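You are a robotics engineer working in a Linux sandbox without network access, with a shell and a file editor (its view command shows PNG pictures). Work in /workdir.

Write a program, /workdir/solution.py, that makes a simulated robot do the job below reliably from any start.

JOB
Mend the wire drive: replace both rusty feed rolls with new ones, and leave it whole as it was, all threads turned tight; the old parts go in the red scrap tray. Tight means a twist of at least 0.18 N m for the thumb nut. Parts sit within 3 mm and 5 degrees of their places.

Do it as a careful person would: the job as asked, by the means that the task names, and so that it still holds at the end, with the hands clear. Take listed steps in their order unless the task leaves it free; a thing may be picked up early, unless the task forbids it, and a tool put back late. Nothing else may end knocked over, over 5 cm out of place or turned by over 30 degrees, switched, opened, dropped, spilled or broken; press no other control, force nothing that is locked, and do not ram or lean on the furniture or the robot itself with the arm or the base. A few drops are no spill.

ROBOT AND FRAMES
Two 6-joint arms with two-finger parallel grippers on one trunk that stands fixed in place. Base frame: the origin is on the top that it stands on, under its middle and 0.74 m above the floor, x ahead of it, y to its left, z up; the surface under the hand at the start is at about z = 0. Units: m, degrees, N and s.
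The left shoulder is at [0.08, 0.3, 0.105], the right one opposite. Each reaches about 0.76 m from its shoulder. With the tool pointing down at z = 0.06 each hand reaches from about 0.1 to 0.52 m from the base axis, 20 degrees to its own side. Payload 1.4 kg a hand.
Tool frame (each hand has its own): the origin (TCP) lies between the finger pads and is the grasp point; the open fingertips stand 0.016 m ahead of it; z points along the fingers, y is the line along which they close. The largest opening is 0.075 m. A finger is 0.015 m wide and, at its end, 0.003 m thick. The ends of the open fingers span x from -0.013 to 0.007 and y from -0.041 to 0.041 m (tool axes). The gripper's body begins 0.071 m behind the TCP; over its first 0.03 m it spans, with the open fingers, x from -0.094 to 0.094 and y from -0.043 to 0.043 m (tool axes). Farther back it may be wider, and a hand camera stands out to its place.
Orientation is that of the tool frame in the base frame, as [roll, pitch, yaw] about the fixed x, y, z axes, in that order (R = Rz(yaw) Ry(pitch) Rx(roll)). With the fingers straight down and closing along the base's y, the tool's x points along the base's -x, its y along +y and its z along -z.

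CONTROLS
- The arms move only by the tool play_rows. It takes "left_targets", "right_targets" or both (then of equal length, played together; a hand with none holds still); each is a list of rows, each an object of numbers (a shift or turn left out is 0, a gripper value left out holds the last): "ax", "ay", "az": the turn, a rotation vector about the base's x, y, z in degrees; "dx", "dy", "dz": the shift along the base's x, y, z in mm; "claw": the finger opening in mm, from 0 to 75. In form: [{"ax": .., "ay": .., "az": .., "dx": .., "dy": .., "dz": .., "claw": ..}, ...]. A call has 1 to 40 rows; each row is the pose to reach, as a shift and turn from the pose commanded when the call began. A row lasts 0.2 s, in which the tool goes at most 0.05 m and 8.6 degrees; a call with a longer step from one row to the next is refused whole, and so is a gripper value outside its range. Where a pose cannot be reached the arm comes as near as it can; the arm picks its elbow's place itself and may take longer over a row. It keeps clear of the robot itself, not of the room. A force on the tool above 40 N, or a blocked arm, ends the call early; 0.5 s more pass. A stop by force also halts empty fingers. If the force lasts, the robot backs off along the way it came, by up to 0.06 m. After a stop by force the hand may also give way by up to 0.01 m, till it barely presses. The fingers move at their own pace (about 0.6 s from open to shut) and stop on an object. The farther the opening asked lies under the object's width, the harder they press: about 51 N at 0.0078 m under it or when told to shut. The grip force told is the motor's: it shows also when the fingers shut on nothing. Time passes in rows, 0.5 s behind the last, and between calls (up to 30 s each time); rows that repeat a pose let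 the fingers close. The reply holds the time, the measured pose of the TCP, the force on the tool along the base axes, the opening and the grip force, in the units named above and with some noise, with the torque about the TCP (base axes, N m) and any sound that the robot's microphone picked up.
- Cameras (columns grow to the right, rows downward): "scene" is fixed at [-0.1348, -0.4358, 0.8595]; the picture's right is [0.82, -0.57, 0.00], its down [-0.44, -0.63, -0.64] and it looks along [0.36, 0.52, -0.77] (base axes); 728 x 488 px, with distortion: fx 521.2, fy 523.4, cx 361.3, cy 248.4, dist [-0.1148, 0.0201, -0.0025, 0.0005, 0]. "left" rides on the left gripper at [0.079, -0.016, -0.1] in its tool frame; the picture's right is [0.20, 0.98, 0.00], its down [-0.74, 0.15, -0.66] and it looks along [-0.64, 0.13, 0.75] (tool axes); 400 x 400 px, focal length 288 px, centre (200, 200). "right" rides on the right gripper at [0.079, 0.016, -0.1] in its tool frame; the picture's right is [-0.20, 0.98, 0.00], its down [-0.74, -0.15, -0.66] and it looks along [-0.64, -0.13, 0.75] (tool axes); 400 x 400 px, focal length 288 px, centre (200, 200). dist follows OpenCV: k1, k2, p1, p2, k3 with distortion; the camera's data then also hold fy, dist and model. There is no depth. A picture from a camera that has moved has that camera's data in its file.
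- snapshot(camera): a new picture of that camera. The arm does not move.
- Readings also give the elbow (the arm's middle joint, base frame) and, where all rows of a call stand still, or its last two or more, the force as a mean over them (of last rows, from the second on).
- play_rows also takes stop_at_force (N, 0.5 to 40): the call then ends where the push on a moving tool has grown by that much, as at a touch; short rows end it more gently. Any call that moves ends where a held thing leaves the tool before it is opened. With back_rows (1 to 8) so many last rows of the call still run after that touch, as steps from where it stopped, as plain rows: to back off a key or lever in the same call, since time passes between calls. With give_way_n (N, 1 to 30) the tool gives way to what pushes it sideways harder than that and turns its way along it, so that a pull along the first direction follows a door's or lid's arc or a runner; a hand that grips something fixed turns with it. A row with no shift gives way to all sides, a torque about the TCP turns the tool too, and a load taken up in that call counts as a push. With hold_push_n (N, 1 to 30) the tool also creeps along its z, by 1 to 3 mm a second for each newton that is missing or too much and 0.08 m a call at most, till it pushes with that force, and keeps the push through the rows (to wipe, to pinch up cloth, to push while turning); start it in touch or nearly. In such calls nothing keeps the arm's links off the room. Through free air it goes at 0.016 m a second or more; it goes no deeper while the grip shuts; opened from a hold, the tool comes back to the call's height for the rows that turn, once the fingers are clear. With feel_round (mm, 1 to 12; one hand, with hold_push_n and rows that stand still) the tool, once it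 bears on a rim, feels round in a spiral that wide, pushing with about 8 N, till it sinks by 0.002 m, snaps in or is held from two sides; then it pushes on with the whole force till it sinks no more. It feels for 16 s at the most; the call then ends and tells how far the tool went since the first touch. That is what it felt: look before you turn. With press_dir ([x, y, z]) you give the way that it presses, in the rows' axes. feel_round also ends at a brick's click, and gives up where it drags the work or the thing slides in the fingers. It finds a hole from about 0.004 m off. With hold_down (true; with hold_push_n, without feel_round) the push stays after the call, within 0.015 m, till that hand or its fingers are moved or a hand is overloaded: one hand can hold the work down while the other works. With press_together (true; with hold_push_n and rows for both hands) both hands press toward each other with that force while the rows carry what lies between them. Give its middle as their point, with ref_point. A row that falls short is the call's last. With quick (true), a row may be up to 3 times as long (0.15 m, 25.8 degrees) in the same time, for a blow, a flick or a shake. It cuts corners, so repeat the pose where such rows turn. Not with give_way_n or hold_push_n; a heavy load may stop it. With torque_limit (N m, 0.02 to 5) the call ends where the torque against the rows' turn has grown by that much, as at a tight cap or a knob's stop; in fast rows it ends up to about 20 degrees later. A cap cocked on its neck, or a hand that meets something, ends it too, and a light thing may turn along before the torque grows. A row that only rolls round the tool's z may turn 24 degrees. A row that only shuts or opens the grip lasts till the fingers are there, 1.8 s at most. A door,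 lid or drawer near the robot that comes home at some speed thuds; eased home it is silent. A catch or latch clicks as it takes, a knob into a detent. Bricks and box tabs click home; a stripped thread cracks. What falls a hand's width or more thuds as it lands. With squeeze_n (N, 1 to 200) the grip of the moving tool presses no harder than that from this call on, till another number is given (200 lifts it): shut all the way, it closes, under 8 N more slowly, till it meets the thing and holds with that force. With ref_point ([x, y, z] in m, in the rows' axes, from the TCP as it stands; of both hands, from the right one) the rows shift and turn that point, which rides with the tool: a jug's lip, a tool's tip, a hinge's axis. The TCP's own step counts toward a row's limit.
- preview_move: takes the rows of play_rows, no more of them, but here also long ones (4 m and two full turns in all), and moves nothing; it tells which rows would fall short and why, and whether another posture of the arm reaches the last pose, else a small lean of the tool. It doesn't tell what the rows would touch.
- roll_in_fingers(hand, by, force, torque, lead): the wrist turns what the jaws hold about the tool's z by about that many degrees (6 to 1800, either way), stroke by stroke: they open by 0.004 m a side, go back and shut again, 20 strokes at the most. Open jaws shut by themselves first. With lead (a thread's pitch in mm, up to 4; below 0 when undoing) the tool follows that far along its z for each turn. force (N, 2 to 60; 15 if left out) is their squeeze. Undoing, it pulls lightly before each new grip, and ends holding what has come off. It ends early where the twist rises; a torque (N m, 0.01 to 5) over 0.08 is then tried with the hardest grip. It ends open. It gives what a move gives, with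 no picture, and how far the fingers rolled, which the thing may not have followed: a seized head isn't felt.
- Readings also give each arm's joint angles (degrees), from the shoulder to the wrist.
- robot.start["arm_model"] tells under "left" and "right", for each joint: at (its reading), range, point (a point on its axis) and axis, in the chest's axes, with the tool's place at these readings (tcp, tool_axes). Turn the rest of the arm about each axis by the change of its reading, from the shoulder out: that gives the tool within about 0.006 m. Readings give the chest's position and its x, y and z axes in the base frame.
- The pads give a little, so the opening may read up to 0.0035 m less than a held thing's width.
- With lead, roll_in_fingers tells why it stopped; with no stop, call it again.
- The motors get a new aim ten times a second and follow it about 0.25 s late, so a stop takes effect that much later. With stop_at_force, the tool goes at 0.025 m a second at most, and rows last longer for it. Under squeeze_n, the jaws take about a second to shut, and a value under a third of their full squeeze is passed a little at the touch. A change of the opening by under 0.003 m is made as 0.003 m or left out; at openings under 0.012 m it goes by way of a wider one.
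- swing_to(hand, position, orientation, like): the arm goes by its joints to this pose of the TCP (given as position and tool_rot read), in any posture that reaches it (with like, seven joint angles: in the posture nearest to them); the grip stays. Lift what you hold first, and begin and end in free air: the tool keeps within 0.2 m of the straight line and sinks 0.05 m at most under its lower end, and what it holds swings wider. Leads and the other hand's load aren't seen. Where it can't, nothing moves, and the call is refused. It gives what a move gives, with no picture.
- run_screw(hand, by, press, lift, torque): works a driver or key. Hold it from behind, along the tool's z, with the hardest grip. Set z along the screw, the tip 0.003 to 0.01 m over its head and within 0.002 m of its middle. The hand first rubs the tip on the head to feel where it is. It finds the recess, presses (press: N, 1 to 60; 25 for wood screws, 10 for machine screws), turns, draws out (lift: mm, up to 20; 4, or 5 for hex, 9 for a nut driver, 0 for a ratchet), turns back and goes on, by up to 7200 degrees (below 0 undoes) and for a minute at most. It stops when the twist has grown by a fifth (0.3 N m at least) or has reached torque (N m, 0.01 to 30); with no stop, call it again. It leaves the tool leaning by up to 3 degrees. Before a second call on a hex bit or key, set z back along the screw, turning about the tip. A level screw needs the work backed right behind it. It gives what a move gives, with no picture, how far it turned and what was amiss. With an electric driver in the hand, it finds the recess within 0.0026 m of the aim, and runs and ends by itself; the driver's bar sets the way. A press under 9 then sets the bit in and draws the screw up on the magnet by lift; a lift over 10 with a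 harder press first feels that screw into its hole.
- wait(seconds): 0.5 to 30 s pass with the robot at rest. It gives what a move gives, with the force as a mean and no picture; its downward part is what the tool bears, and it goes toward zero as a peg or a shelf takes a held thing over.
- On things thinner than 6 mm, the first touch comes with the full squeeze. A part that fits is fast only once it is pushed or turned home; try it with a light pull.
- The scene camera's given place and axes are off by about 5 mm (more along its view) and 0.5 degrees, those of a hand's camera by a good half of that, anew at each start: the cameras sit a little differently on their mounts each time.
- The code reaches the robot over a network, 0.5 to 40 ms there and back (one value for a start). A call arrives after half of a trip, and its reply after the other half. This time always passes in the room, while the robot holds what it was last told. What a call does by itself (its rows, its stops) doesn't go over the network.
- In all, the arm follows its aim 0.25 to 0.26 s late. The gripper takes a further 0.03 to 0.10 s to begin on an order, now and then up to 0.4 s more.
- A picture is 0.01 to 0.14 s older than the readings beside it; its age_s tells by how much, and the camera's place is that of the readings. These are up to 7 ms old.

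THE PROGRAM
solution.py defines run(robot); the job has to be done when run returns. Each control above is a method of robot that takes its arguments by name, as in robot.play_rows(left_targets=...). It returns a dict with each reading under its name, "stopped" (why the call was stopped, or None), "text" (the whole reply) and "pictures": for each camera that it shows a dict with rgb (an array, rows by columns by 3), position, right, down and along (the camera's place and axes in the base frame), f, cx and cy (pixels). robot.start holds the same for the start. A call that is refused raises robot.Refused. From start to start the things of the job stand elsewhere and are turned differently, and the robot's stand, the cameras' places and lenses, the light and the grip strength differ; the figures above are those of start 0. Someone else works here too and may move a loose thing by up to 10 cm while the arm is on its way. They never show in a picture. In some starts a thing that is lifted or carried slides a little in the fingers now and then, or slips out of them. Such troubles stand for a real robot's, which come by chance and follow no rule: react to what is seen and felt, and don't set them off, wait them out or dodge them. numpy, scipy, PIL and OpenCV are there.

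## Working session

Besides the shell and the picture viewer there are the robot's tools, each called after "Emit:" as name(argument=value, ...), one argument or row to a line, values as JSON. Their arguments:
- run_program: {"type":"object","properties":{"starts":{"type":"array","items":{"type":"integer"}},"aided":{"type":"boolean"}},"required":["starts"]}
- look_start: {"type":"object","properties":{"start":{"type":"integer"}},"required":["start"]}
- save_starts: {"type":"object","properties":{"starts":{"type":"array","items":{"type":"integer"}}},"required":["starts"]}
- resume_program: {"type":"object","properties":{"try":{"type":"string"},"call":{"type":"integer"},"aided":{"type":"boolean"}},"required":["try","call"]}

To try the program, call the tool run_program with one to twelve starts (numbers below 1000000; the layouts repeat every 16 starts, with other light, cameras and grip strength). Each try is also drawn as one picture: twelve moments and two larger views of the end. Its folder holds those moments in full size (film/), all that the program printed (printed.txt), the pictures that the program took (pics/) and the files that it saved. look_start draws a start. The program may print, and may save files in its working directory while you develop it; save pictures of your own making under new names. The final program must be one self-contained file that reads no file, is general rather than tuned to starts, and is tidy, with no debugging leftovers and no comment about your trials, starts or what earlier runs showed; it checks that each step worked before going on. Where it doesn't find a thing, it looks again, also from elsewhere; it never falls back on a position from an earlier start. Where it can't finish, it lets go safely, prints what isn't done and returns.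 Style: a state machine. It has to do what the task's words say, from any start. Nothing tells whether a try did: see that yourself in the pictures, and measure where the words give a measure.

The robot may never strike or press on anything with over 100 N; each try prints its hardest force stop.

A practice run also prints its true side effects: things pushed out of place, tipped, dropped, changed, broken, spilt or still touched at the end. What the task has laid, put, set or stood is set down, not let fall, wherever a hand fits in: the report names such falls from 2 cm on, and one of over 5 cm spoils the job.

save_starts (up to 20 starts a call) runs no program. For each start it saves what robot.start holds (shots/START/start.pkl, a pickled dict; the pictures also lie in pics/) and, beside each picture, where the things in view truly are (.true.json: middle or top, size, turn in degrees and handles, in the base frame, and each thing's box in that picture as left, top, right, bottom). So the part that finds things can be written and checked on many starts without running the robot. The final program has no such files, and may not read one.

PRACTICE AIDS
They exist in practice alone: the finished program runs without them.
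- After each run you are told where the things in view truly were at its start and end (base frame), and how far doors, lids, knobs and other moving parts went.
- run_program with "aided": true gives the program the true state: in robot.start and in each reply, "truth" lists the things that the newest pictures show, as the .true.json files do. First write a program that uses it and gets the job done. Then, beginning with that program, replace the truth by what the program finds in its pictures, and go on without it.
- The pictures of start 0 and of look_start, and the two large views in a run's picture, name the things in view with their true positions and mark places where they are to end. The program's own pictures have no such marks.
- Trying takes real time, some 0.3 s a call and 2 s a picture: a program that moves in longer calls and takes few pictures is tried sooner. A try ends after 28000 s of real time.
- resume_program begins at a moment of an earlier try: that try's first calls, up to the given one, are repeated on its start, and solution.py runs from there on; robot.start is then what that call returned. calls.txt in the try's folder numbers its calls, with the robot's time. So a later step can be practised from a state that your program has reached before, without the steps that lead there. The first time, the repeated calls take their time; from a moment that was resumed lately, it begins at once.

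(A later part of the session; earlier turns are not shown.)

```bash
cd /workdir && cat src/55_hands.py
```

```text
# ---------------------------------------------------------------------------
# Moving about, searching, taking and setting down
# ---------------------------------------------------------------------------

GRID = np.array([(x, y, 0.0) for x in np.arange(0.06, 0.53, 0.04) for y in np.arange(-0.6, 0.61, 0.04)])
AROUND = np.array([(x, y, 0.0) for x in (-1, 1) for y in (-1, 1)])
OPEN = 0.075
SQUEEZE = 50


class Hands:
    """Works with one arm at a time; the other rests aside."""

    def __init__(self, cell):
        self.cell = cell
        self.working = None

    def rest_pose(self, arm):
        yaw = 45 * np.sign(arm.foot[1])
        return pose(arm.foot + turn_z(yaw) @ [0.28, 0, 0.22], downward(yaw, 20))

    def rest(self):
        if self.working:
            self.travel(self.working, self.rest_pose(self.working))
        self.working = None

    def travel(self, arm, goal, opening=None):
        if self.working is not arm:
            self.rest()
        self.working = arm
        arm.forget_aim()
        hull = hand_hull(arm.mount, max(arm.width, opening or 0))
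        if arm.held:
            hull = np.vstack([hull, apply(inv(arm.grip), arm.held.kind.hull)])
        end, aside = arm.solve([goal, self.rest_pose(arm)], arm.chain.home)[0]
        for give, stops in itertools.product((0.0, 3 * MM), ([arm.posture, end], [arm.posture, aside, end])):
            legs = [find_way(arm, a, b, hull, self.cell.obstacles(), give) for a, b in zip(stops, stops[1:])]
            if all(leg is not None for leg in legs):
                return arm.play(np.vstack(legs), claw=opening)
        raise Trouble("there is no free way for the %s hand" % arm.side)

    # Searching

    def view(self, point, arms=None, but=(), side=None):
        """Looks at a point, toward the heading side if one is given.  Gives the arm and its picture."""
        best = (np.inf, None, None)
        for arm in arms or self.cell.arms:
            goals, costs = [], []
            for yaw, lean, distance in itertools.product(range(0, 360, 20), (-15, 0, 15, 30), (0.2, 0.25, 0.32)):
                axes = downward(yaw, lean)
                ray = axes @ arm.mount[:3, :3] @ unit(np.array([0, -0.3, 1]))
                goals.append(pose(point - distance * ray - axes @ arm.mount[:3, 3], axes))
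                costs.append(8 * distance + lean / 40 + (0 if side is None else abs(wrap(yaw - side)) / 20))
            goals, costs = np.array(goals), np.array(costs) + 0.5 * (arm is not self.working)
            for near in point + 0.01 * (UP + AROUND):
                costs += 2.5 * (cast(self.cell.solids(but), near, (goals @ arm.mount)[:, :3, 3] - near)[0] < 1)
            costs += self.cell.rate(arm, goals, OPEN, margin=0.02) + np.where(goals[:, 2, 3] < 0.075, np.inf, 0)
            if costs.min() < best[0]:
                best = (costs.min(), arm, goals[costs.argmin()])
        if best[1] is None:
            return None, None
        self.travel(best[1], best[2], None if best[1].held else OPEN)
        return best[1], self.cell.look(best[1])

    def sweep(self, kind, height, near, first=()):
        """Looks wherever the kind's colour has shown, then all over the bench from the point near outward.

        Yields the arm and its picture at each stop.
        """
        cell = self.cell
        self.rest()
        hints, tried = [*first, *cell.overview(kind, height)], []
        unseen = np.array(sorted(GRID + height * UP, key=lambda point: gap(point, near)))
        unseen = unseen[np.all([s.distance(unseen) > 0 for s in cell.solids() + cell.furniture], axis=0)]
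        cell.glimpses = []
        while len(unseen):
            hints = [point for seen, point in cell.glimpses if seen is kind] + hints
            hints = [p for p in hints if cell.is_new(kind, p) and all(gap(p, q) > 0.02 for q in tried)]
            cell.glimpses = []
            point, unseen = (hints[0], unseen) if hints else (unseen[0], unseen[1:])
            tried.append(point)
            note("search", kind.name, point / MM, len(hints), len(unseen))  # DBG
            arm, picture = self.view(point)
            if arm:
                if len(unseen):
                    unseen = unseen[~np.all([cell.visible(arm, picture, unseen + 0.02 * d) for d in AROUND], axis=0)]
                yield arm, picture

    def examine(self, thing, point):
        """Looks at a patch from three sides.  If it is the missing thing, that is found."""
        cell, kind = self.cell, thing.kind
        arms, side, sights = None, None, []
        for off in (70, -70, 0):
            arm, picture = self.view(point, arms, side=side)
            if arm is None or thing.T is not None:
                return
            sights.append(cell.sight(arm, picture, kind))
            if arms is None:
                arms, front = [arm], heading(arm.pose[:3, 1]) - 90
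                nearby = [blob for blob in sights[0].blobs() if gap(blob, point) < 0.02 + kind.radius]
                point = min(nearby, key=lambda blob: gap(blob, point), default=point)
            side = front + off
        T = recognise(sights, kind, point, [(cell.drive @ seat)[:3, 3] for seat in NUT.seats])
        if T is not None and cell.is_new(kind, apply(T, kind.middle)):
            cell.found(thing, T)

    def find(self, thing):
        """Searches for a missing thing, first under the place where it was last seen.  True if it is found."""
        cell, kind = self.cell, thing.kind
        count, examined = len(cell.missing(kind)), []
        lost = thing.last_seen is not None and kind in PARTS
        near = flat((cell.drive if thing.last_seen is None else thing.last_seen)[:3, 3])
        under = near + (0.3 - cast(cell.solids() + [BENCH], near + 0.3 * UP, -UP[None])[0][0] + kind.top / 2) * UP
        for arm, picture in self.sweep(kind, kind.top, near, [under] if lost else []):
            for point in sorted(cell.sight(arm, picture, kind).blobs() if lost else [], key=lambda p: gap(p, near)):
                if (len(cell.missing(kind)) == count and on_bench(point) and cell.is_new(kind, point)
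                        and all(gap(point, other) > 0.02 for other in examined)):
                    examined.append(point)
                    self.examine(thing, point)
            if len(cell.missing(kind)) < count:
                return True
        return False

    # Taking

    def choose_grip(self, thing, options):
        """The best arm and grip for a thing, from options (arm, cost, grips).

        Grips that roll the hand, those from which the camera can't see the thing, and those tried in vain, are shunned.
        """
        cell, kind, T = self.cell, thing.kind, self.cell.resting(thing)
        top = flat(apply(T, kind.middle)) + (apply(T, kind.hull)[:, 2].max() + 1 * MM) * UP
        best = (np.inf, None, None)
        for arm, cost, grips in options:
            grips = np.array([grip for grip in grips if (T @ grip)[2, 2] < -0.64 and abs((T @ grip)[2, 1]) < 0.6])
            if cost < best[0] and len(grips):
                goals = T @ grips
                costs = cost + (goals[:, 2, 1] / 0.25) ** 2 + cell.rate(arm, goals, span(kind, grips[0]) + SLACK, [thing])
                costs += 3 * (cast(cell.solids([thing]), top, (goals @ arm.mount)[:, :3, 3] + 0.03 * UP - top)[0] < 1)
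                for hand, goal in thing.tried:
                    apart = np.linalg.norm((goals - goal) * [1.5, 1.5, 1.5, 30], axis=(1, 2))
                    costs += 4 * (hand is arm) * np.exp(-apart ** 2)
                if costs.min() < best[0]:
                    best = (costs.min(), arm, grips[costs.argmin()])
        note("grip for", kind.name, best[0], best[1] and (best[1].side, "rel lean %.0f" % angle_between(best[2][:3, 2], -UP), "world lean %.0f" % angle_between((T @ best[2])[:3, 2], -UP), "heading %.0f" % (heading((T @ best[2])[:3, 1]) - 90), span(kind, best[2])))  # DBG
        return best[1:]

    def hover(self, arm, where, offset, tolerance):
        """Brings the tool to that offset from where(), looking and correcting till it is there."""
        for _ in range(5):
            arm.line(shifted(where(), offset))
            if arm.lag[2] > 0.012:
                raise Trouble("something is in the way of the %s hand" % arm.side)
            arm.steady(tolerance / 2)
            self.cell.look(arm)
            error = where()[:3, 3] + offset - arm.pose[:3, 3]
            note("hover error", error / MM, angle_between(where()[:3, 2], arm.pose[:3, 2]))  # DBG
            miss = max(np.linalg.norm(error[:2]) / tolerance, abs(error[2]) / (3 * MM))
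            if miss < 1:
                return
        if miss > 2:
            raise Trouble("the %s hand does not get to its place" % arm.side)

    def reach_for(self, thing, arm, grip):
        """Brings the open fingers round a thing, from above and square to the line along which they close."""
        cell, kind = self.cell, thing.kind
        first = cell.pose_of(thing)
        goal, arm.span = first @ grip, span(kind, grip)
        thing.tried.append((arm, goal))

        def where():
            T = cell.pose_of(thing)
            if T is None or gap(T[:3, 3], first[:3, 3]) > 0.015:
                raise Trouble("the %s is not where it was" % kind.name)
            if kind is not GUARD:
                T = pose(T[:3, 3], turn_between(first[:3, 2], T[:3, 2]) @ first[:3, :3])
            resting = shifted(T @ grip, (cell.resting(thing) - T)[:3, 3])
            if clearance(resting[None], hand_hull(arm.mount, arm.span + SLACK), cell.obstacles([thing]))[0][0] < -3 * MM:
                raise Trouble("there is less room round the %s than it seemed" % kind.name)
            return T @ grip

        away = unit(UP - goal[2, 1] * goal[:3, 1])
        clear = apply(first, kind.hull)[:, 2].max() - apply(goal, TIP_CORNERS)[:, 2].min() + 6 * MM
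        stops = np.array([shifted(goal, clear * away + more * UP) for more in np.arange(0.025, 0.15, 0.01)])
        room = clearance(stops, hand_hull(arm.mount, OPEN), cell.obstacles([thing]))[0]
        self.travel(arm, stops[np.minimum(room, 6 * MM).argmax()], OPEN)
        cell.look(arm)
        if thing.T is not None and not thing.in_view or thing.seat is not None and not arm.sees_drive:
            raise Trouble("the %s can't be made out" % kind.name)
        arm.stay(claw=arm.span + SLACK)
        self.hover(arm, where, clear * away, 1.5 * MM)
        arm.line(where(), 0.008)
        note("down lag", arm.lag / MM)  # DBG
        arm.steady(1 * MM, 1 * MM, 3)
        note("down lag then", arm.lag / MM)  # DBG
        if arm.lag[2] > 4 * MM:
            raise Trouble("the fingers do not get down beside the %s" % kind.name)

    def close_on(self, arm, thing):
        arm.stay(claw=0, squeeze_n=SQUEEZE)
        arm.stay(2)
        if not arm.grips:
            note("width", arm.width)  # DBG
            raise Trouble("the fingers did not get the %s" % thing.kind.name)

    def comes_off(self, arm):
        """Pulls lightly on the gripped part.  If it stays, the pull is taken off again."""
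        level = arm.pose[2, 3]
        arm.shift(9 * MM * UP)
        note("pull from z %.1f" % (level / MM), "rose %.1f" % ((arm.pose[2, 3] - level) / MM), "lag", arm.lag / MM, arm.width)  # DBG
        if arm.pose[2, 3] - level > 2.5 * MM:
            return True
        arm.shift(-9 * MM * UP)
        return False

    def lift(self, arm, thing, height, grip):
        """Lifts the gripped thing straight up.  A round thing's frame is turned to face the hand."""
        yaw = min(thing.kind.yaws, key=lambda yaw: abs(wrap(heading(grip[:3, 1]) - 90 - yaw)))
        arm.held, arm.grip = thing, pose(axes=turn_z(-yaw)) @ grip
        thing.seat, thing.T, thing.rise, thing.tried = None, None, 0.0, []
        thing.fast = thing.in_the_way = False
        if arm.rise(height, 4 * MM) < height - 0.012:
            raise Trouble("the %s can't be lifted clear" % thing.kind.name)
        note("lifted lag", arm.lag / MM, arm.width)  # DBG
        self.cell.look(arm)

    def pick_up(self, thing, arm, grip):
        """Grips and lifts a thing.  A loose one that is not as it seemed will be looked at anew."""
        try:
            self.reach_for(thing, arm, grip)
            self.close_on(arm, thing)
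        except Trouble:
            if thing.T is not None:
                thing.lose(thing.T)
            raise
        height = thing.kind.entry + 0.025 if thing.seat is not None or thing.in_the_way else 0.03
        self.lift(arm, thing, height, inv(self.cell.pose_of(thing)) @ arm.pose)

    def take(self, thing, use):
        """Takes a thing with a grip that suits its use; use(arm, lean) is the cost of that.

        If no such grip can be had, the thing is first laid where and how one can.
        """
        kind = thing.kind
        for _ in range(5):
            arm, grip = self.choose_grip(thing, [
                (arm, use(arm, lean) + abs(lean - 10) / 50, [grasp(kind, yaw, lean) for yaw in kind.yaws])
                for arm, lean in itertools.product(self.cell.arms, kind.leans)])
            if arm:
                self.pick_up(thing, arm, grip)
                return arm
            self.move(thing, use)
            if self.cell.missing(kind) and not self.find(self.cell.missing(kind)[0]) or self.cell.pose_of(thing) is None:
                break
        raise Trouble("the %s can't be taken as it is needed" % kind.name)

    def move(self, thing, use=None):
        """Lays a thing on a free spot, as upright as can be.  If it is hemmed in, a neighbour is moved instead."""
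        cell = self.cell
        middle = apply(cell.pose_of(thing), thing.kind.middle)
        apart = {other: min(s.distance(middle) for s in placed(other.kind.solids, other.T))
                 for other in cell.all(*PARTS) if other is not thing and other.T is not None}
        for mover in [thing] + sorted((other for other in apart if apart[other] < 0.07), key=apart.get):
            arm, grip = self.choose_grip(mover, [(arm, max(lean - 30, 0) / 10 + lean / 50, grips)
                                                 for lean, grips in makeshift_grips(mover.kind) for arm in cell.arms])
            if arm:
                self.pick_up(mover, arm, grip)
                return self.park(arm, use if mover is thing else None)
        raise Trouble("no hand can get at the %s" % thing.kind.name)

    def back_off(self, arm):
        """Draws the hand up out of trouble, with its part if it still has that and the part comes free."""
        cell, thing = self.cell, arm.held
        T, arm.held = thing and cell.pose_of(thing), None
        arm.relax()
        if thing:
            arm.stay(3, claw=0)
            seats = [k for k, seat in enumerate(thing.kind.seats)
                     if np.linalg.norm((cell.drive @ seat - T)[:3, 3] * [1, 1, 0.4]) < 6 * MM]
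            if arm.width < 5 * MM:
                thing.lose(T)
            elif seats and not self.comes_off(arm):
                thing.seat, thing.rise = seats[0], T[2, 3] - (cell.drive @ thing.kind.seats[seats[0]])[2, 3]
            else:
                arm.held, arm.span = thing, arm.width + 1 * MM
        if not arm.held:
            arm.stay(claw=min(arm.width + SLACK, OPEN))
        arm.rise(np.clip(0.2 - arm.pose[2, 3], 0.0, 0.04))
        cell.look(arm)

    # Setting down

    def placing(self, arm, kind, grip, T, but=(), yaws=None):
        """The cost of the best turn in which a thing can be brought to T, and that turn."""
        turns = [pose(axes=turn_z(yaw)) for yaw in yaws or kind.yaws]
        costs = self.cell.rate(arm, [T @ Z @ grip for Z in turns], kind.opening, but)
        return costs.min(), turns[costs.argmin()]

    def lower(self, arm, depth, press=3 * MM, step=3 * MM):
        """Goes down till the tool trails its aim by press more than in free air.  False if it met nothing."""
        floor, free = arm.pose[2, 3] - depth, np.inf
        while arm.pose[2, 3] > floor:
            arm.shift(-step * UP)
            note("lower z %.1f" % (arm.pose[2, 3] / MM), "lag", arm.lag / MM, "F", arm.reply[arm.side + "_contact_force"])  # DBG
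            free = min(free, arm.lag[2])
            if arm.lag[2] - free > press:
                return True
            if arm.lag[2] - free < 1 * MM:
                arm.correct(0.5 * MM, np.inf)
        return False

    def open_up(self, arm, kind):
        arm.stay(claw=arm.span + SLACK)
        arm.rise(kind.height - kind.tips_at + 0.015)

    def let_go(self, arm, seat=None):
        """Takes the pressure off, opens the fingers and draws them up.  A thing set down askew will topple."""
        thing, T = arm.held, self.cell.pose_of(arm.held)
        arm.relax()
        thing.seat, thing.T = seat, T if seat is None else None
        if seat is None and tilt_of(T) > 20:
            thing.lose(T)
        arm.held = None
        self.open_up(arm, thing.kind)

    def set_down(self, arm, where):
        """Sets the held thing down at the pose where()."""
        self.travel(arm, shifted(where() @ arm.grip, 0.04 * UP))
        self.cell.look(arm)
        arm.line(shifted(where() @ arm.grip, 0.01 * UP))
        arm.steady(2 * MM)
        if not self.lower(arm, 0.025):
            raise Trouble("there is nothing to set the %s on" % arm.held.kind.name)
        note("set down at", self.cell.pose_of(arm.held)[:3, 3] / MM)  # DBG
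        self.let_go(arm)
        self.cell.look(arm)

    def free_places(self, arm, kind):
        """Poses on the bench where a thing would lie free, x about away from the arm, and the cost of each."""
        cell = self.cell
        spots = np.vstack([GRID, GRID + [0.02, 0.02, 0]])
        places = np.array([pose(spot, turn_z(heading(spot - arm.foot) + off))
                           for spot in spots if gap(spot, arm.foot) < 0.55 for off in (-95, -70, -35, 0, 35, 70, 95)])
        points = apply_all(places, kind.outline)
        room = np.min([s.distance(points).min(1) for s in cell.obstacles()[:-1]], axis=0)
        inside = np.minimum(0.6 - np.abs(points[..., 1]), np.minimum(points[..., 0] - 0.1, 0.5 - points[..., 0])).min(1)
        free = (room > 0.012) & (inside > 0) & (cell.behind(points) == 0)
        taken_here = np.linalg.norm((places[free, :3, 3] - arm.pose[:3, 3])[:, :2], axis=1) < kind.radius
        return places[free], 4 * np.exp(-room[free] / 0.035) + np.exp(-inside[free] / 0.04) + 4 * taken_here

    def stances(self, arm):
        """The ways in which the held thing could stand on a place, the hand facing along x; the most upright first."""
        kind = arm.held.kind
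        yield pose(axes=turn_z(min((0, 180), key=lambda yaw: abs(wrap(heading(arm.grip[:3, 1]) - 90 - yaw)))))
        leaning = [pose(axes=downward(0, lean) @ arm.grip[:3, :3].T) for lean in (-40, -33, -25, -10, 10, 25, 35, 43)]
        for T in sorted(leaning, key=tilt_of):
            yield shifted(T, -flat(apply(T, kind.middle)) - apply(T, kind.hull)[:, 2].min() * UP)

    def fetching(self, arm, places, fetchers):
        """The cost of taking the held thing up again from each place."""
        kind, costs = arm.held.kind, np.full(len(places), np.inf)
        for hand, lean, later in fetchers:
            turns = [0 if hand is arm or kind is GUARD else heading(T[:3, 3] - hand.foot) - heading(T[:3, 0])
                     for T in places]
            goals = [T @ grasp(kind, yaw, lean) for T, yaw in zip(places, turns)]
            costs = np.minimum(costs, later + self.cell.rate(hand, goals, kind.opening))
        return costs

    def choose_place(self, arm, use):
        """Where and how to lay the held thing so that it can be taken again for its use."""
        cell, kind = self.cell, arm.held.kind
        places, costs = self.free_places(arm, kind)
        fetchers = [(hand, lean, use(hand, lean)) for hand, lean in itertools.product(cell.arms, kind.leans)] if use else []
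        fetchers = [fetcher for fetcher in fetchers if fetcher[2] < np.inf]
        reach = [np.linalg.norm(places[:, :3, 3] - hand.foot, axis=1) for hand, _, _ in fetchers or [(arm, 0, 0)]]
        for stance in self.stances(arm):
            if (stance @ arm.grip)[2, 2] < -0.6:
                laying = costs + cell.rate(arm, places @ stance @ arm.grip, arm.span + SLACK, margin=-3 * MM)
                order = [k for k in np.argsort(laying + (np.min(reach, axis=0) / 0.4) ** 6) if laying[k] < np.inf]
                for some in np.array_split(order, len(order) // 200 + 1) if order else ():
                    later = self.fetching(arm, places[some] @ stance, fetchers) if fetchers and not tilt_of(stance) else 0
                    if (laying[some] + later).min() < np.inf:
                        return places[some[(laying[some] + later).argmin()]], stance
                if order:
                    return places[order[0]], stance
        raise Trouble("there is no free spot for the %s" % kind.name)

    def park(self, arm, use=None):
        """Sets the held thing down on a free spot."""
        cell, kind = self.cell, arm.held.kind
        place, stance = self.choose_place(arm, use)
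        note("park", kind.name, place[:3, 3] / MM, heading(place[:3, 0]), "tilt %.0f" % tilt_of(stance))  # DBG

        def where():
            if min(s.distance(apply(place, kind.outline)).min() for s in cell.obstacles()[:-1]) < 4 * MM:
                raise Trouble("the spot for the %s is not free" % kind.name)
            return place @ stance

        self.set_down(arm, where)
```

```bash
cd /workdir && python3 dev/final.py && cat src/60_job.py src/45_plan.py
```

```text
2342 lines; longest 127
# ---------------------------------------------------------------------------
# The job
# ---------------------------------------------------------------------------

class State(enum.Enum):
    PREPARE = enum.auto()
    FIND_DRIVE = enum.auto()
    FIND_PARTS = enum.auto()
    CLEAR_DRIVE = enum.auto()
    GUARD_OFF = enum.auto()
    NUT_OFF = enum.auto()
    SCRAP_ROLL = enum.auto()
    ROLL_ON = enum.auto()
    NUT_ON = enum.auto()
    TIGHTEN = enum.auto()
    GUARD_ON = enum.auto()
    PRESS_GUARD = enum.auto()
    INSPECT = enum.auto()
    RECOVER = enum.auto()
    PUT_ASIDE = enum.auto()
    GIVE_UP = enum.auto()
    REPORT = enum.auto()
    DONE = enum.auto()


class Job:
    """The state machine.  Each state is the method of its name, and gives the next state."""

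    TRIES = 8
    SEARCHES = 3

    def __init__(self, robot):
        self.robot = robot
        self.cell = Cell(robot)
        self.hands = Fitter(self.cell)
        self.guard, self.tray = self.cell.all(GUARD, TRAY)
        self.troubles = dict.fromkeys(State, 0)
        self.vain_searches = 0
        self.state = State.PREPARE

    def run(self):
        while self.state is not State.DONE:
            checkpoint(self)  # DBG
            try:
                self.state = getattr(self, self.state.name.lower())()
            except (Trouble, self.robot.Refused) as trouble:
                print("%s: %s" % (self.state.name, trouble))
                note("TROUBLE", self.state.name, trouble)  # DBG
                self.troubles[self.state] += 1
                self.state = State.RECOVER if self.troubles[self.state] < self.TRIES else State.GIVE_UP

    def seated(self, kind):
        return {thing.seat: thing for thing in self.cell.all(kind) if thing.seat is not None}

    def loose(self, kind):
        return [thing for thing in self.cell.all(kind) if thing.seat is None]

    def slack(self, kind):
        return [thing for thing in self.seated(kind).values() if not thing.fast]

    def is_scrapped(self, roll):
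        """Whether a roll lies in the tray, or lay there when it was last made out."""
        T = roll.last_seen if roll in self.cell.missing(OLD_ROLL) and not roll.fallen else roll.T
        if T is None or self.tray.T is None:
            return False
        return (np.abs(apply(inv(self.tray.T) @ T, OLD_ROLL.middle)) < [0.045, 0.065, 0.036]).all()

    def wanted(self):
        """The things to be searched for, the largest first."""
        missing = [thing for thing in self.cell.missing(TRAY, *PARTS)
                   if thing.kind is not OLD_ROLL or not self.is_scrapped(thing)]
        return sorted(missing, key=lambda thing: -thing.kind.radius)

    def in_the_way(self):
        return [thing for thing in self.cell.all(GUARD, NUT, NEW_ROLL) if thing.in_the_way]

    def next_step(self):
        cell = self.cell
        if cell.drive is None:
            return State.FIND_DRIVE
        if self.wanted():
            return State.FIND_PARTS
        if any(arm.held for arm in cell.arms):
            return State.PUT_ASIDE
        if self.in_the_way():
            return State.CLEAR_DRIVE
        if self.seated(OLD_ROLL) and self.seated(GUARD):
            return State.GUARD_OFF
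        if set(self.seated(NUT)) & set(self.seated(OLD_ROLL)):
            return State.NUT_OFF
        if not all(self.is_scrapped(roll) for roll in cell.all(OLD_ROLL)):
            return State.SCRAP_ROLL
        if self.loose(NEW_ROLL) or self.slack(NEW_ROLL):
            return State.ROLL_ON
        if self.slack(NUT):
            return State.TIGHTEN
        if self.loose(NUT):
            return State.NUT_ON
        if self.loose(GUARD):
            return State.GUARD_ON
        return State.INSPECT if self.guard.fast else State.PRESS_GUARD

    def prepare(self):
        for arm in self.cell.arms:
            mount, agreement = measure_mount(Picture(self.robot.start["pictures"][arm.side]), arm.side, arm.width)
            if agreement > 0.5:
                arm.mount = mount
        return State.FIND_DRIVE

    def find_drive(self):
        cell, hands = self.cell, self.hands
        for arm in cell.arms:
            hands.travel(arm, hands.rest_pose(arm))
        if not any(cell.drive is not None for _ in hands.sweep(GUARD, GUARD_SEAT * MM + GUARD.top, AHEAD)):
            return self.searched_in_vain("wire drive")
        for arm in sorted(cell.arms, key=lambda arm: arm is not hands.working):
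            middle = apply(cell.drive, [0.02, 0, 0.1])
            for off in (0, 50, -50):
                hands.view(middle, [arm], [self.guard], heading(middle - arm.foot) + off)
        return self.next_step()

    def find_parts(self):
        """If a thing is nowhere to be seen, the guard may cover it.  A lost rusty roll does not hold up the rest."""
        cell, thing = self.cell, self.wanted()[0]
        if self.hands.find(thing):
            return self.next_step()
        thing.fallen = False
        if thing.kind is OLD_ROLL and self.vain_searches:
            cell.things.remove(thing)
            return self.next_step()
        if self.guard.T is not None and not self.vain_searches and not any(arm.held for arm in cell.arms):
            self.hands.move(self.guard, self.hands.seating(GUARD, 0))
        return self.searched_in_vain(thing.kind.name)

    def searched_in_vain(self, name):
        print("the %s is nowhere to be seen" % name)
        self.vain_searches += 1
        return self.next_step() if self.vain_searches < self.SEARCHES else State.GIVE_UP

    def clear_drive(self):
        thing = self.in_the_way()[0]
        self.hands.move(thing, self.hands.seating(GUARD, 0) if thing is self.guard else None)
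        return self.next_step()

    def guard_off(self):
        use = self.hands.seating(GUARD, 0)
        self.hands.park(self.hands.take(self.guard, use), use)
        return self.next_step()

    def nut_off(self):
        seat = min(set(self.seated(NUT)) & set(self.seated(OLD_ROLL)))
        arm = self.hands.unscrew(self.seated(NUT)[seat])
        self.hands.park(arm, self.hands.seating(NUT, seat))
        return self.next_step()

    def scrap_roll(self):
        cell, hands, tray = self.cell, self.hands, self.tray
        roll = min((roll for roll in cell.all(OLD_ROLL) if not self.is_scrapped(roll)), key=lambda roll: roll.seat is not None)
        others = [(other.last_seen if other.T is None else other.T)[:3, 3]
                  for other in cell.all(OLD_ROLL) if self.is_scrapped(other)]
        spot = max((pose([0, y, 0.004]) for y in (-0.03, 0.03)),
                   key=lambda T: sum(gap((tray.T @ T)[:3, 3], other) for other in others))
        place = cell.resting(tray) @ spot
        arm = hands.take(roll, lambda arm, lean: hands.placing(arm, OLD_ROLL, grasp(OLD_ROLL, 0, lean), place)[0])
        Z = hands.placing(arm, OLD_ROLL, arm.grip, place)[1]

        def where():
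            if tray.T is None or gap((tray.T @ spot)[:3, 3], place[:3, 3]) > 0.02:
                raise Trouble("the scrap tray is not where it was")
            return tray.T @ spot @ Z

        hands.set_down(arm, where)
        return self.next_step()

    def roll_on(self):
        hands = self.hands
        roll = (self.slack(NEW_ROLL) + self.loose(NEW_ROLL))[0]
        free = {0, 1} - set(self.seated(NEW_ROLL))
        seat = roll.seat if roll.seat is not None else min(free)
        hands.put_on(hands.take(roll, hands.seating(NEW_ROLL, seat)), seat)
        return self.next_step()

    def nut_on(self):
        hands = self.hands
        seat = min({0, 1} - set(self.seated(NUT)))
        foot = hands.stroke(seat)[0].foot
        nut = min(self.loose(NUT), key=lambda nut: gap(nut.T[:3, 3], foot))
        hands.screw_on(hands.take(nut, hands.seating(NUT, seat)), seat)
        return self.next_step()

    def tighten(self):
        self.hands.tighten(self.slack(NUT)[0])
        return self.next_step()

    def guard_on(self):
        self.hands.put_on(self.hands.take(self.guard, self.hands.seating(GUARD, 0)), 0)
        return self.next_step()

    def press_guard(self):
        self.guard.fast = any(self.hands.press_home(self.guard, off) for off in (0.0, 0.016, -0.016))
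        if not self.guard.fast:
            self.guard_on()
            raise Trouble("the guard did not click home and was put on anew")
        return self.next_step()

    def inspect(self):
        cell, hands = self.cell, self.hands
        hands.view(self.tray.T[:3, 3], but=[self.tray] + cell.all(OLD_ROLL))
        for roll in cell.missing(OLD_ROLL):
            roll.fallen = True
            hands.find(roll)
        if self.next_step() is not State.INSPECT:
            raise Trouble("the scrap is not as it was left")
        hands.rest()
        return State.REPORT

    def recover(self):
        if self.hands.working:
            self.hands.back_off(self.hands.working)
        return self.next_step()

    def put_aside(self):
        for arm in self.cell.arms:
            if arm.held:
                self.hands.park(arm)
        return self.next_step()

    def give_up(self):
        for step in (self.recover, self.put_aside, self.hands.rest):
            try:
                step()
            except (Trouble, self.robot.Refused) as trouble:
                print("GIVE_UP: %s" % trouble)
        return State.REPORT

    def report(self):
        counts = {"rusty rolls in the tray": (sum(self.is_scrapped(roll) for roll in self.cell.all(OLD_ROLL)), 2),
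                  "new rolls on their shafts": (sum(roll.fast for roll in self.cell.all(NEW_ROLL)), 2),
                  "thumb nuts tight": (sum(nut.fast for nut in self.cell.all(NUT)), 2),
                  "guard clicked home": (self.guard.fast, 1)}
        for name, (done, due) in counts.items():
            print("%s: %s, %d of %d" % ("done" if done == due else "NOT DONE", name, done, due))
        return State.DONE


def run(robot):
    Job(robot).run()
# ---------------------------------------------------------------------------
# Planning
# ---------------------------------------------------------------------------

def clearance(poses, hull, obstacles):
    """For each tool pose: the least room left beyond what is needed, and how cramped it is.

    More is needed far from the fingertips, and deep down beside a tall obstacle.
    """
    points = apply_all(poses, hull)
    needed = 0.06 * np.maximum(np.linalg.norm(hull - PINCH, axis=1) - 0.025, 0)
    least, cramped = np.ones(len(poses)), np.zeros(len(poses))
    low, high = points.min((0, 1)), points.max((0, 1))
    for solid in obstacles:
        middle = solid.frame[:3, 3]
        near = np.linalg.norm(solid.size) + 0.06
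        if gap(np.clip(middle, low, high), middle) < near and low[2] < middle[2] + near:
            room = solid.distance(points) - needed - 0.06 * np.clip(middle[2] - points[..., 2], 0, 0.08)
            least = np.minimum(least, room.min(1))
            cramped += np.exp(-np.maximum(room, -0.01) / (0.003 + needed)).max(1) ** 2
    return least, np.sqrt(cramped)


def past_mast(arm, swings, reach):
    """How near an arm comes to the robot's mast when it is swung inward by swings and reaches that far."""
    foot, ways = np.abs(arm.foot[:2]) * [1, -1], np.c_[np.cos(swings), np.sin(swings)]
    return np.linalg.norm(foot + np.clip(-ways @ foot, 0, reach - 0.05)[:, None] * ways, axis=1)


def rate(arm, goals, hull, obstacles, margin=0.0):
    """The cost of each tool pose as a place to work and to rise from (inf if it won't do)."""
    goals = np.asarray(goals)
    postures, miss = arm.solve(goals, arm.chain.home)
    cost = np.full(len(goals), np.inf)
    fits = np.flatnonzero(miss < 0.3 * MM)
    if len(fits):
        goals, postures = goals[fits], postures[fits]
        raised_miss = arm.solve(goals + np.pad(0.035 * UP[:, None], ((0, 1), (3, 0))), postures)[1]
        room, cramped = clearance(goals, hull, obstacles)
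        joints = np.degrees(postures - arm.offsets)
        spare = np.minimum(joints - np.degrees(arm.chain.limits[0]), np.degrees(arm.chain.limits[1]) - joints)
        strain = (np.exp(-spare / 4).sum(1) + (np.maximum(joints[:, 2] - 90, 0) / 55) ** 4
                  + ((joints[:, 4] - 90) / 100) ** 2 + (joints[:, 5] / 200) ** 2)
        reach = np.linalg.norm((goals[:, :3, 3] - arm.foot)[:, :2], axis=1)
        strain += np.exp((0.085 - past_mast(arm, postures[:, 0], reach)) / 0.006)
        total = 4 * cramped + strain + raised_miss / 0.007 + (reach / 0.45) ** 4
        cost[fits] = np.where((room > margin) & (raised_miss < 17 * MM), total, np.inf)
    return cost


def swing(a, b):
    n = int(np.ceil(np.degrees(np.abs(b - a).max()) / 6)) + 1
    return np.linspace(a, b, n + 1)[1:]


def find_way(arm, start, end, hull, obstacles, give):
    """Postures that lead from start to end: up, round by the joints, and down.  None if there is no room.

    The way may use up as much as give of the room that is kept to spare.
    """
    ends = arm.chain.forward(np.array([start, end]))[0]

    def climb(k, height):
        rise = max(0.0, height - ends[k][2, 3])
        seed = (start, end)[k]
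        return np.vstack([seed, arm.solve(between(ends[k], shifted(ends[k], rise * UP), 0.02), seed, 4.0)[0]])

    best = (np.inf, None)
    allowed = min(0.0, clearance(ends, hull, obstacles)[0].min() - 2 * MM) - give
    for height in (0.0, 0.07, 0.11, 0.15, 0.18, 0.21, 0.24):
        up, down = climb(0, height), climb(1, height)[::-1]
        turned = np.r_[up[-1, :5], down[0, 5]], np.r_[down[0, :5], up[-1, 5]]
        for via in (None,) + turned:
            across = swing(up[-1], down[0]) if via is None else np.vstack([swing(up[-1], via), swing(via, down[0])])
            way = np.vstack([up[1:], across, down[1:]])
            poses = arm.chain.forward(way)[0]
            room = clearance(poses, hull, obstacles)[0]
            travel = np.linalg.norm(np.diff(poses[:, :2, 3], axis=0, prepend=ends[:1, :2, 3]), axis=1)
            travel += 0.1 * np.abs(np.diff(way[:, 5], prepend=start[5]))
            cost = 0.002 * len(way) + 30 * travel @ np.exp(-np.maximum(room, -0.02) / 0.008)
            if room.min() > allowed and cost < best[0]:
                best = (cost, way)
    return best[1]
```

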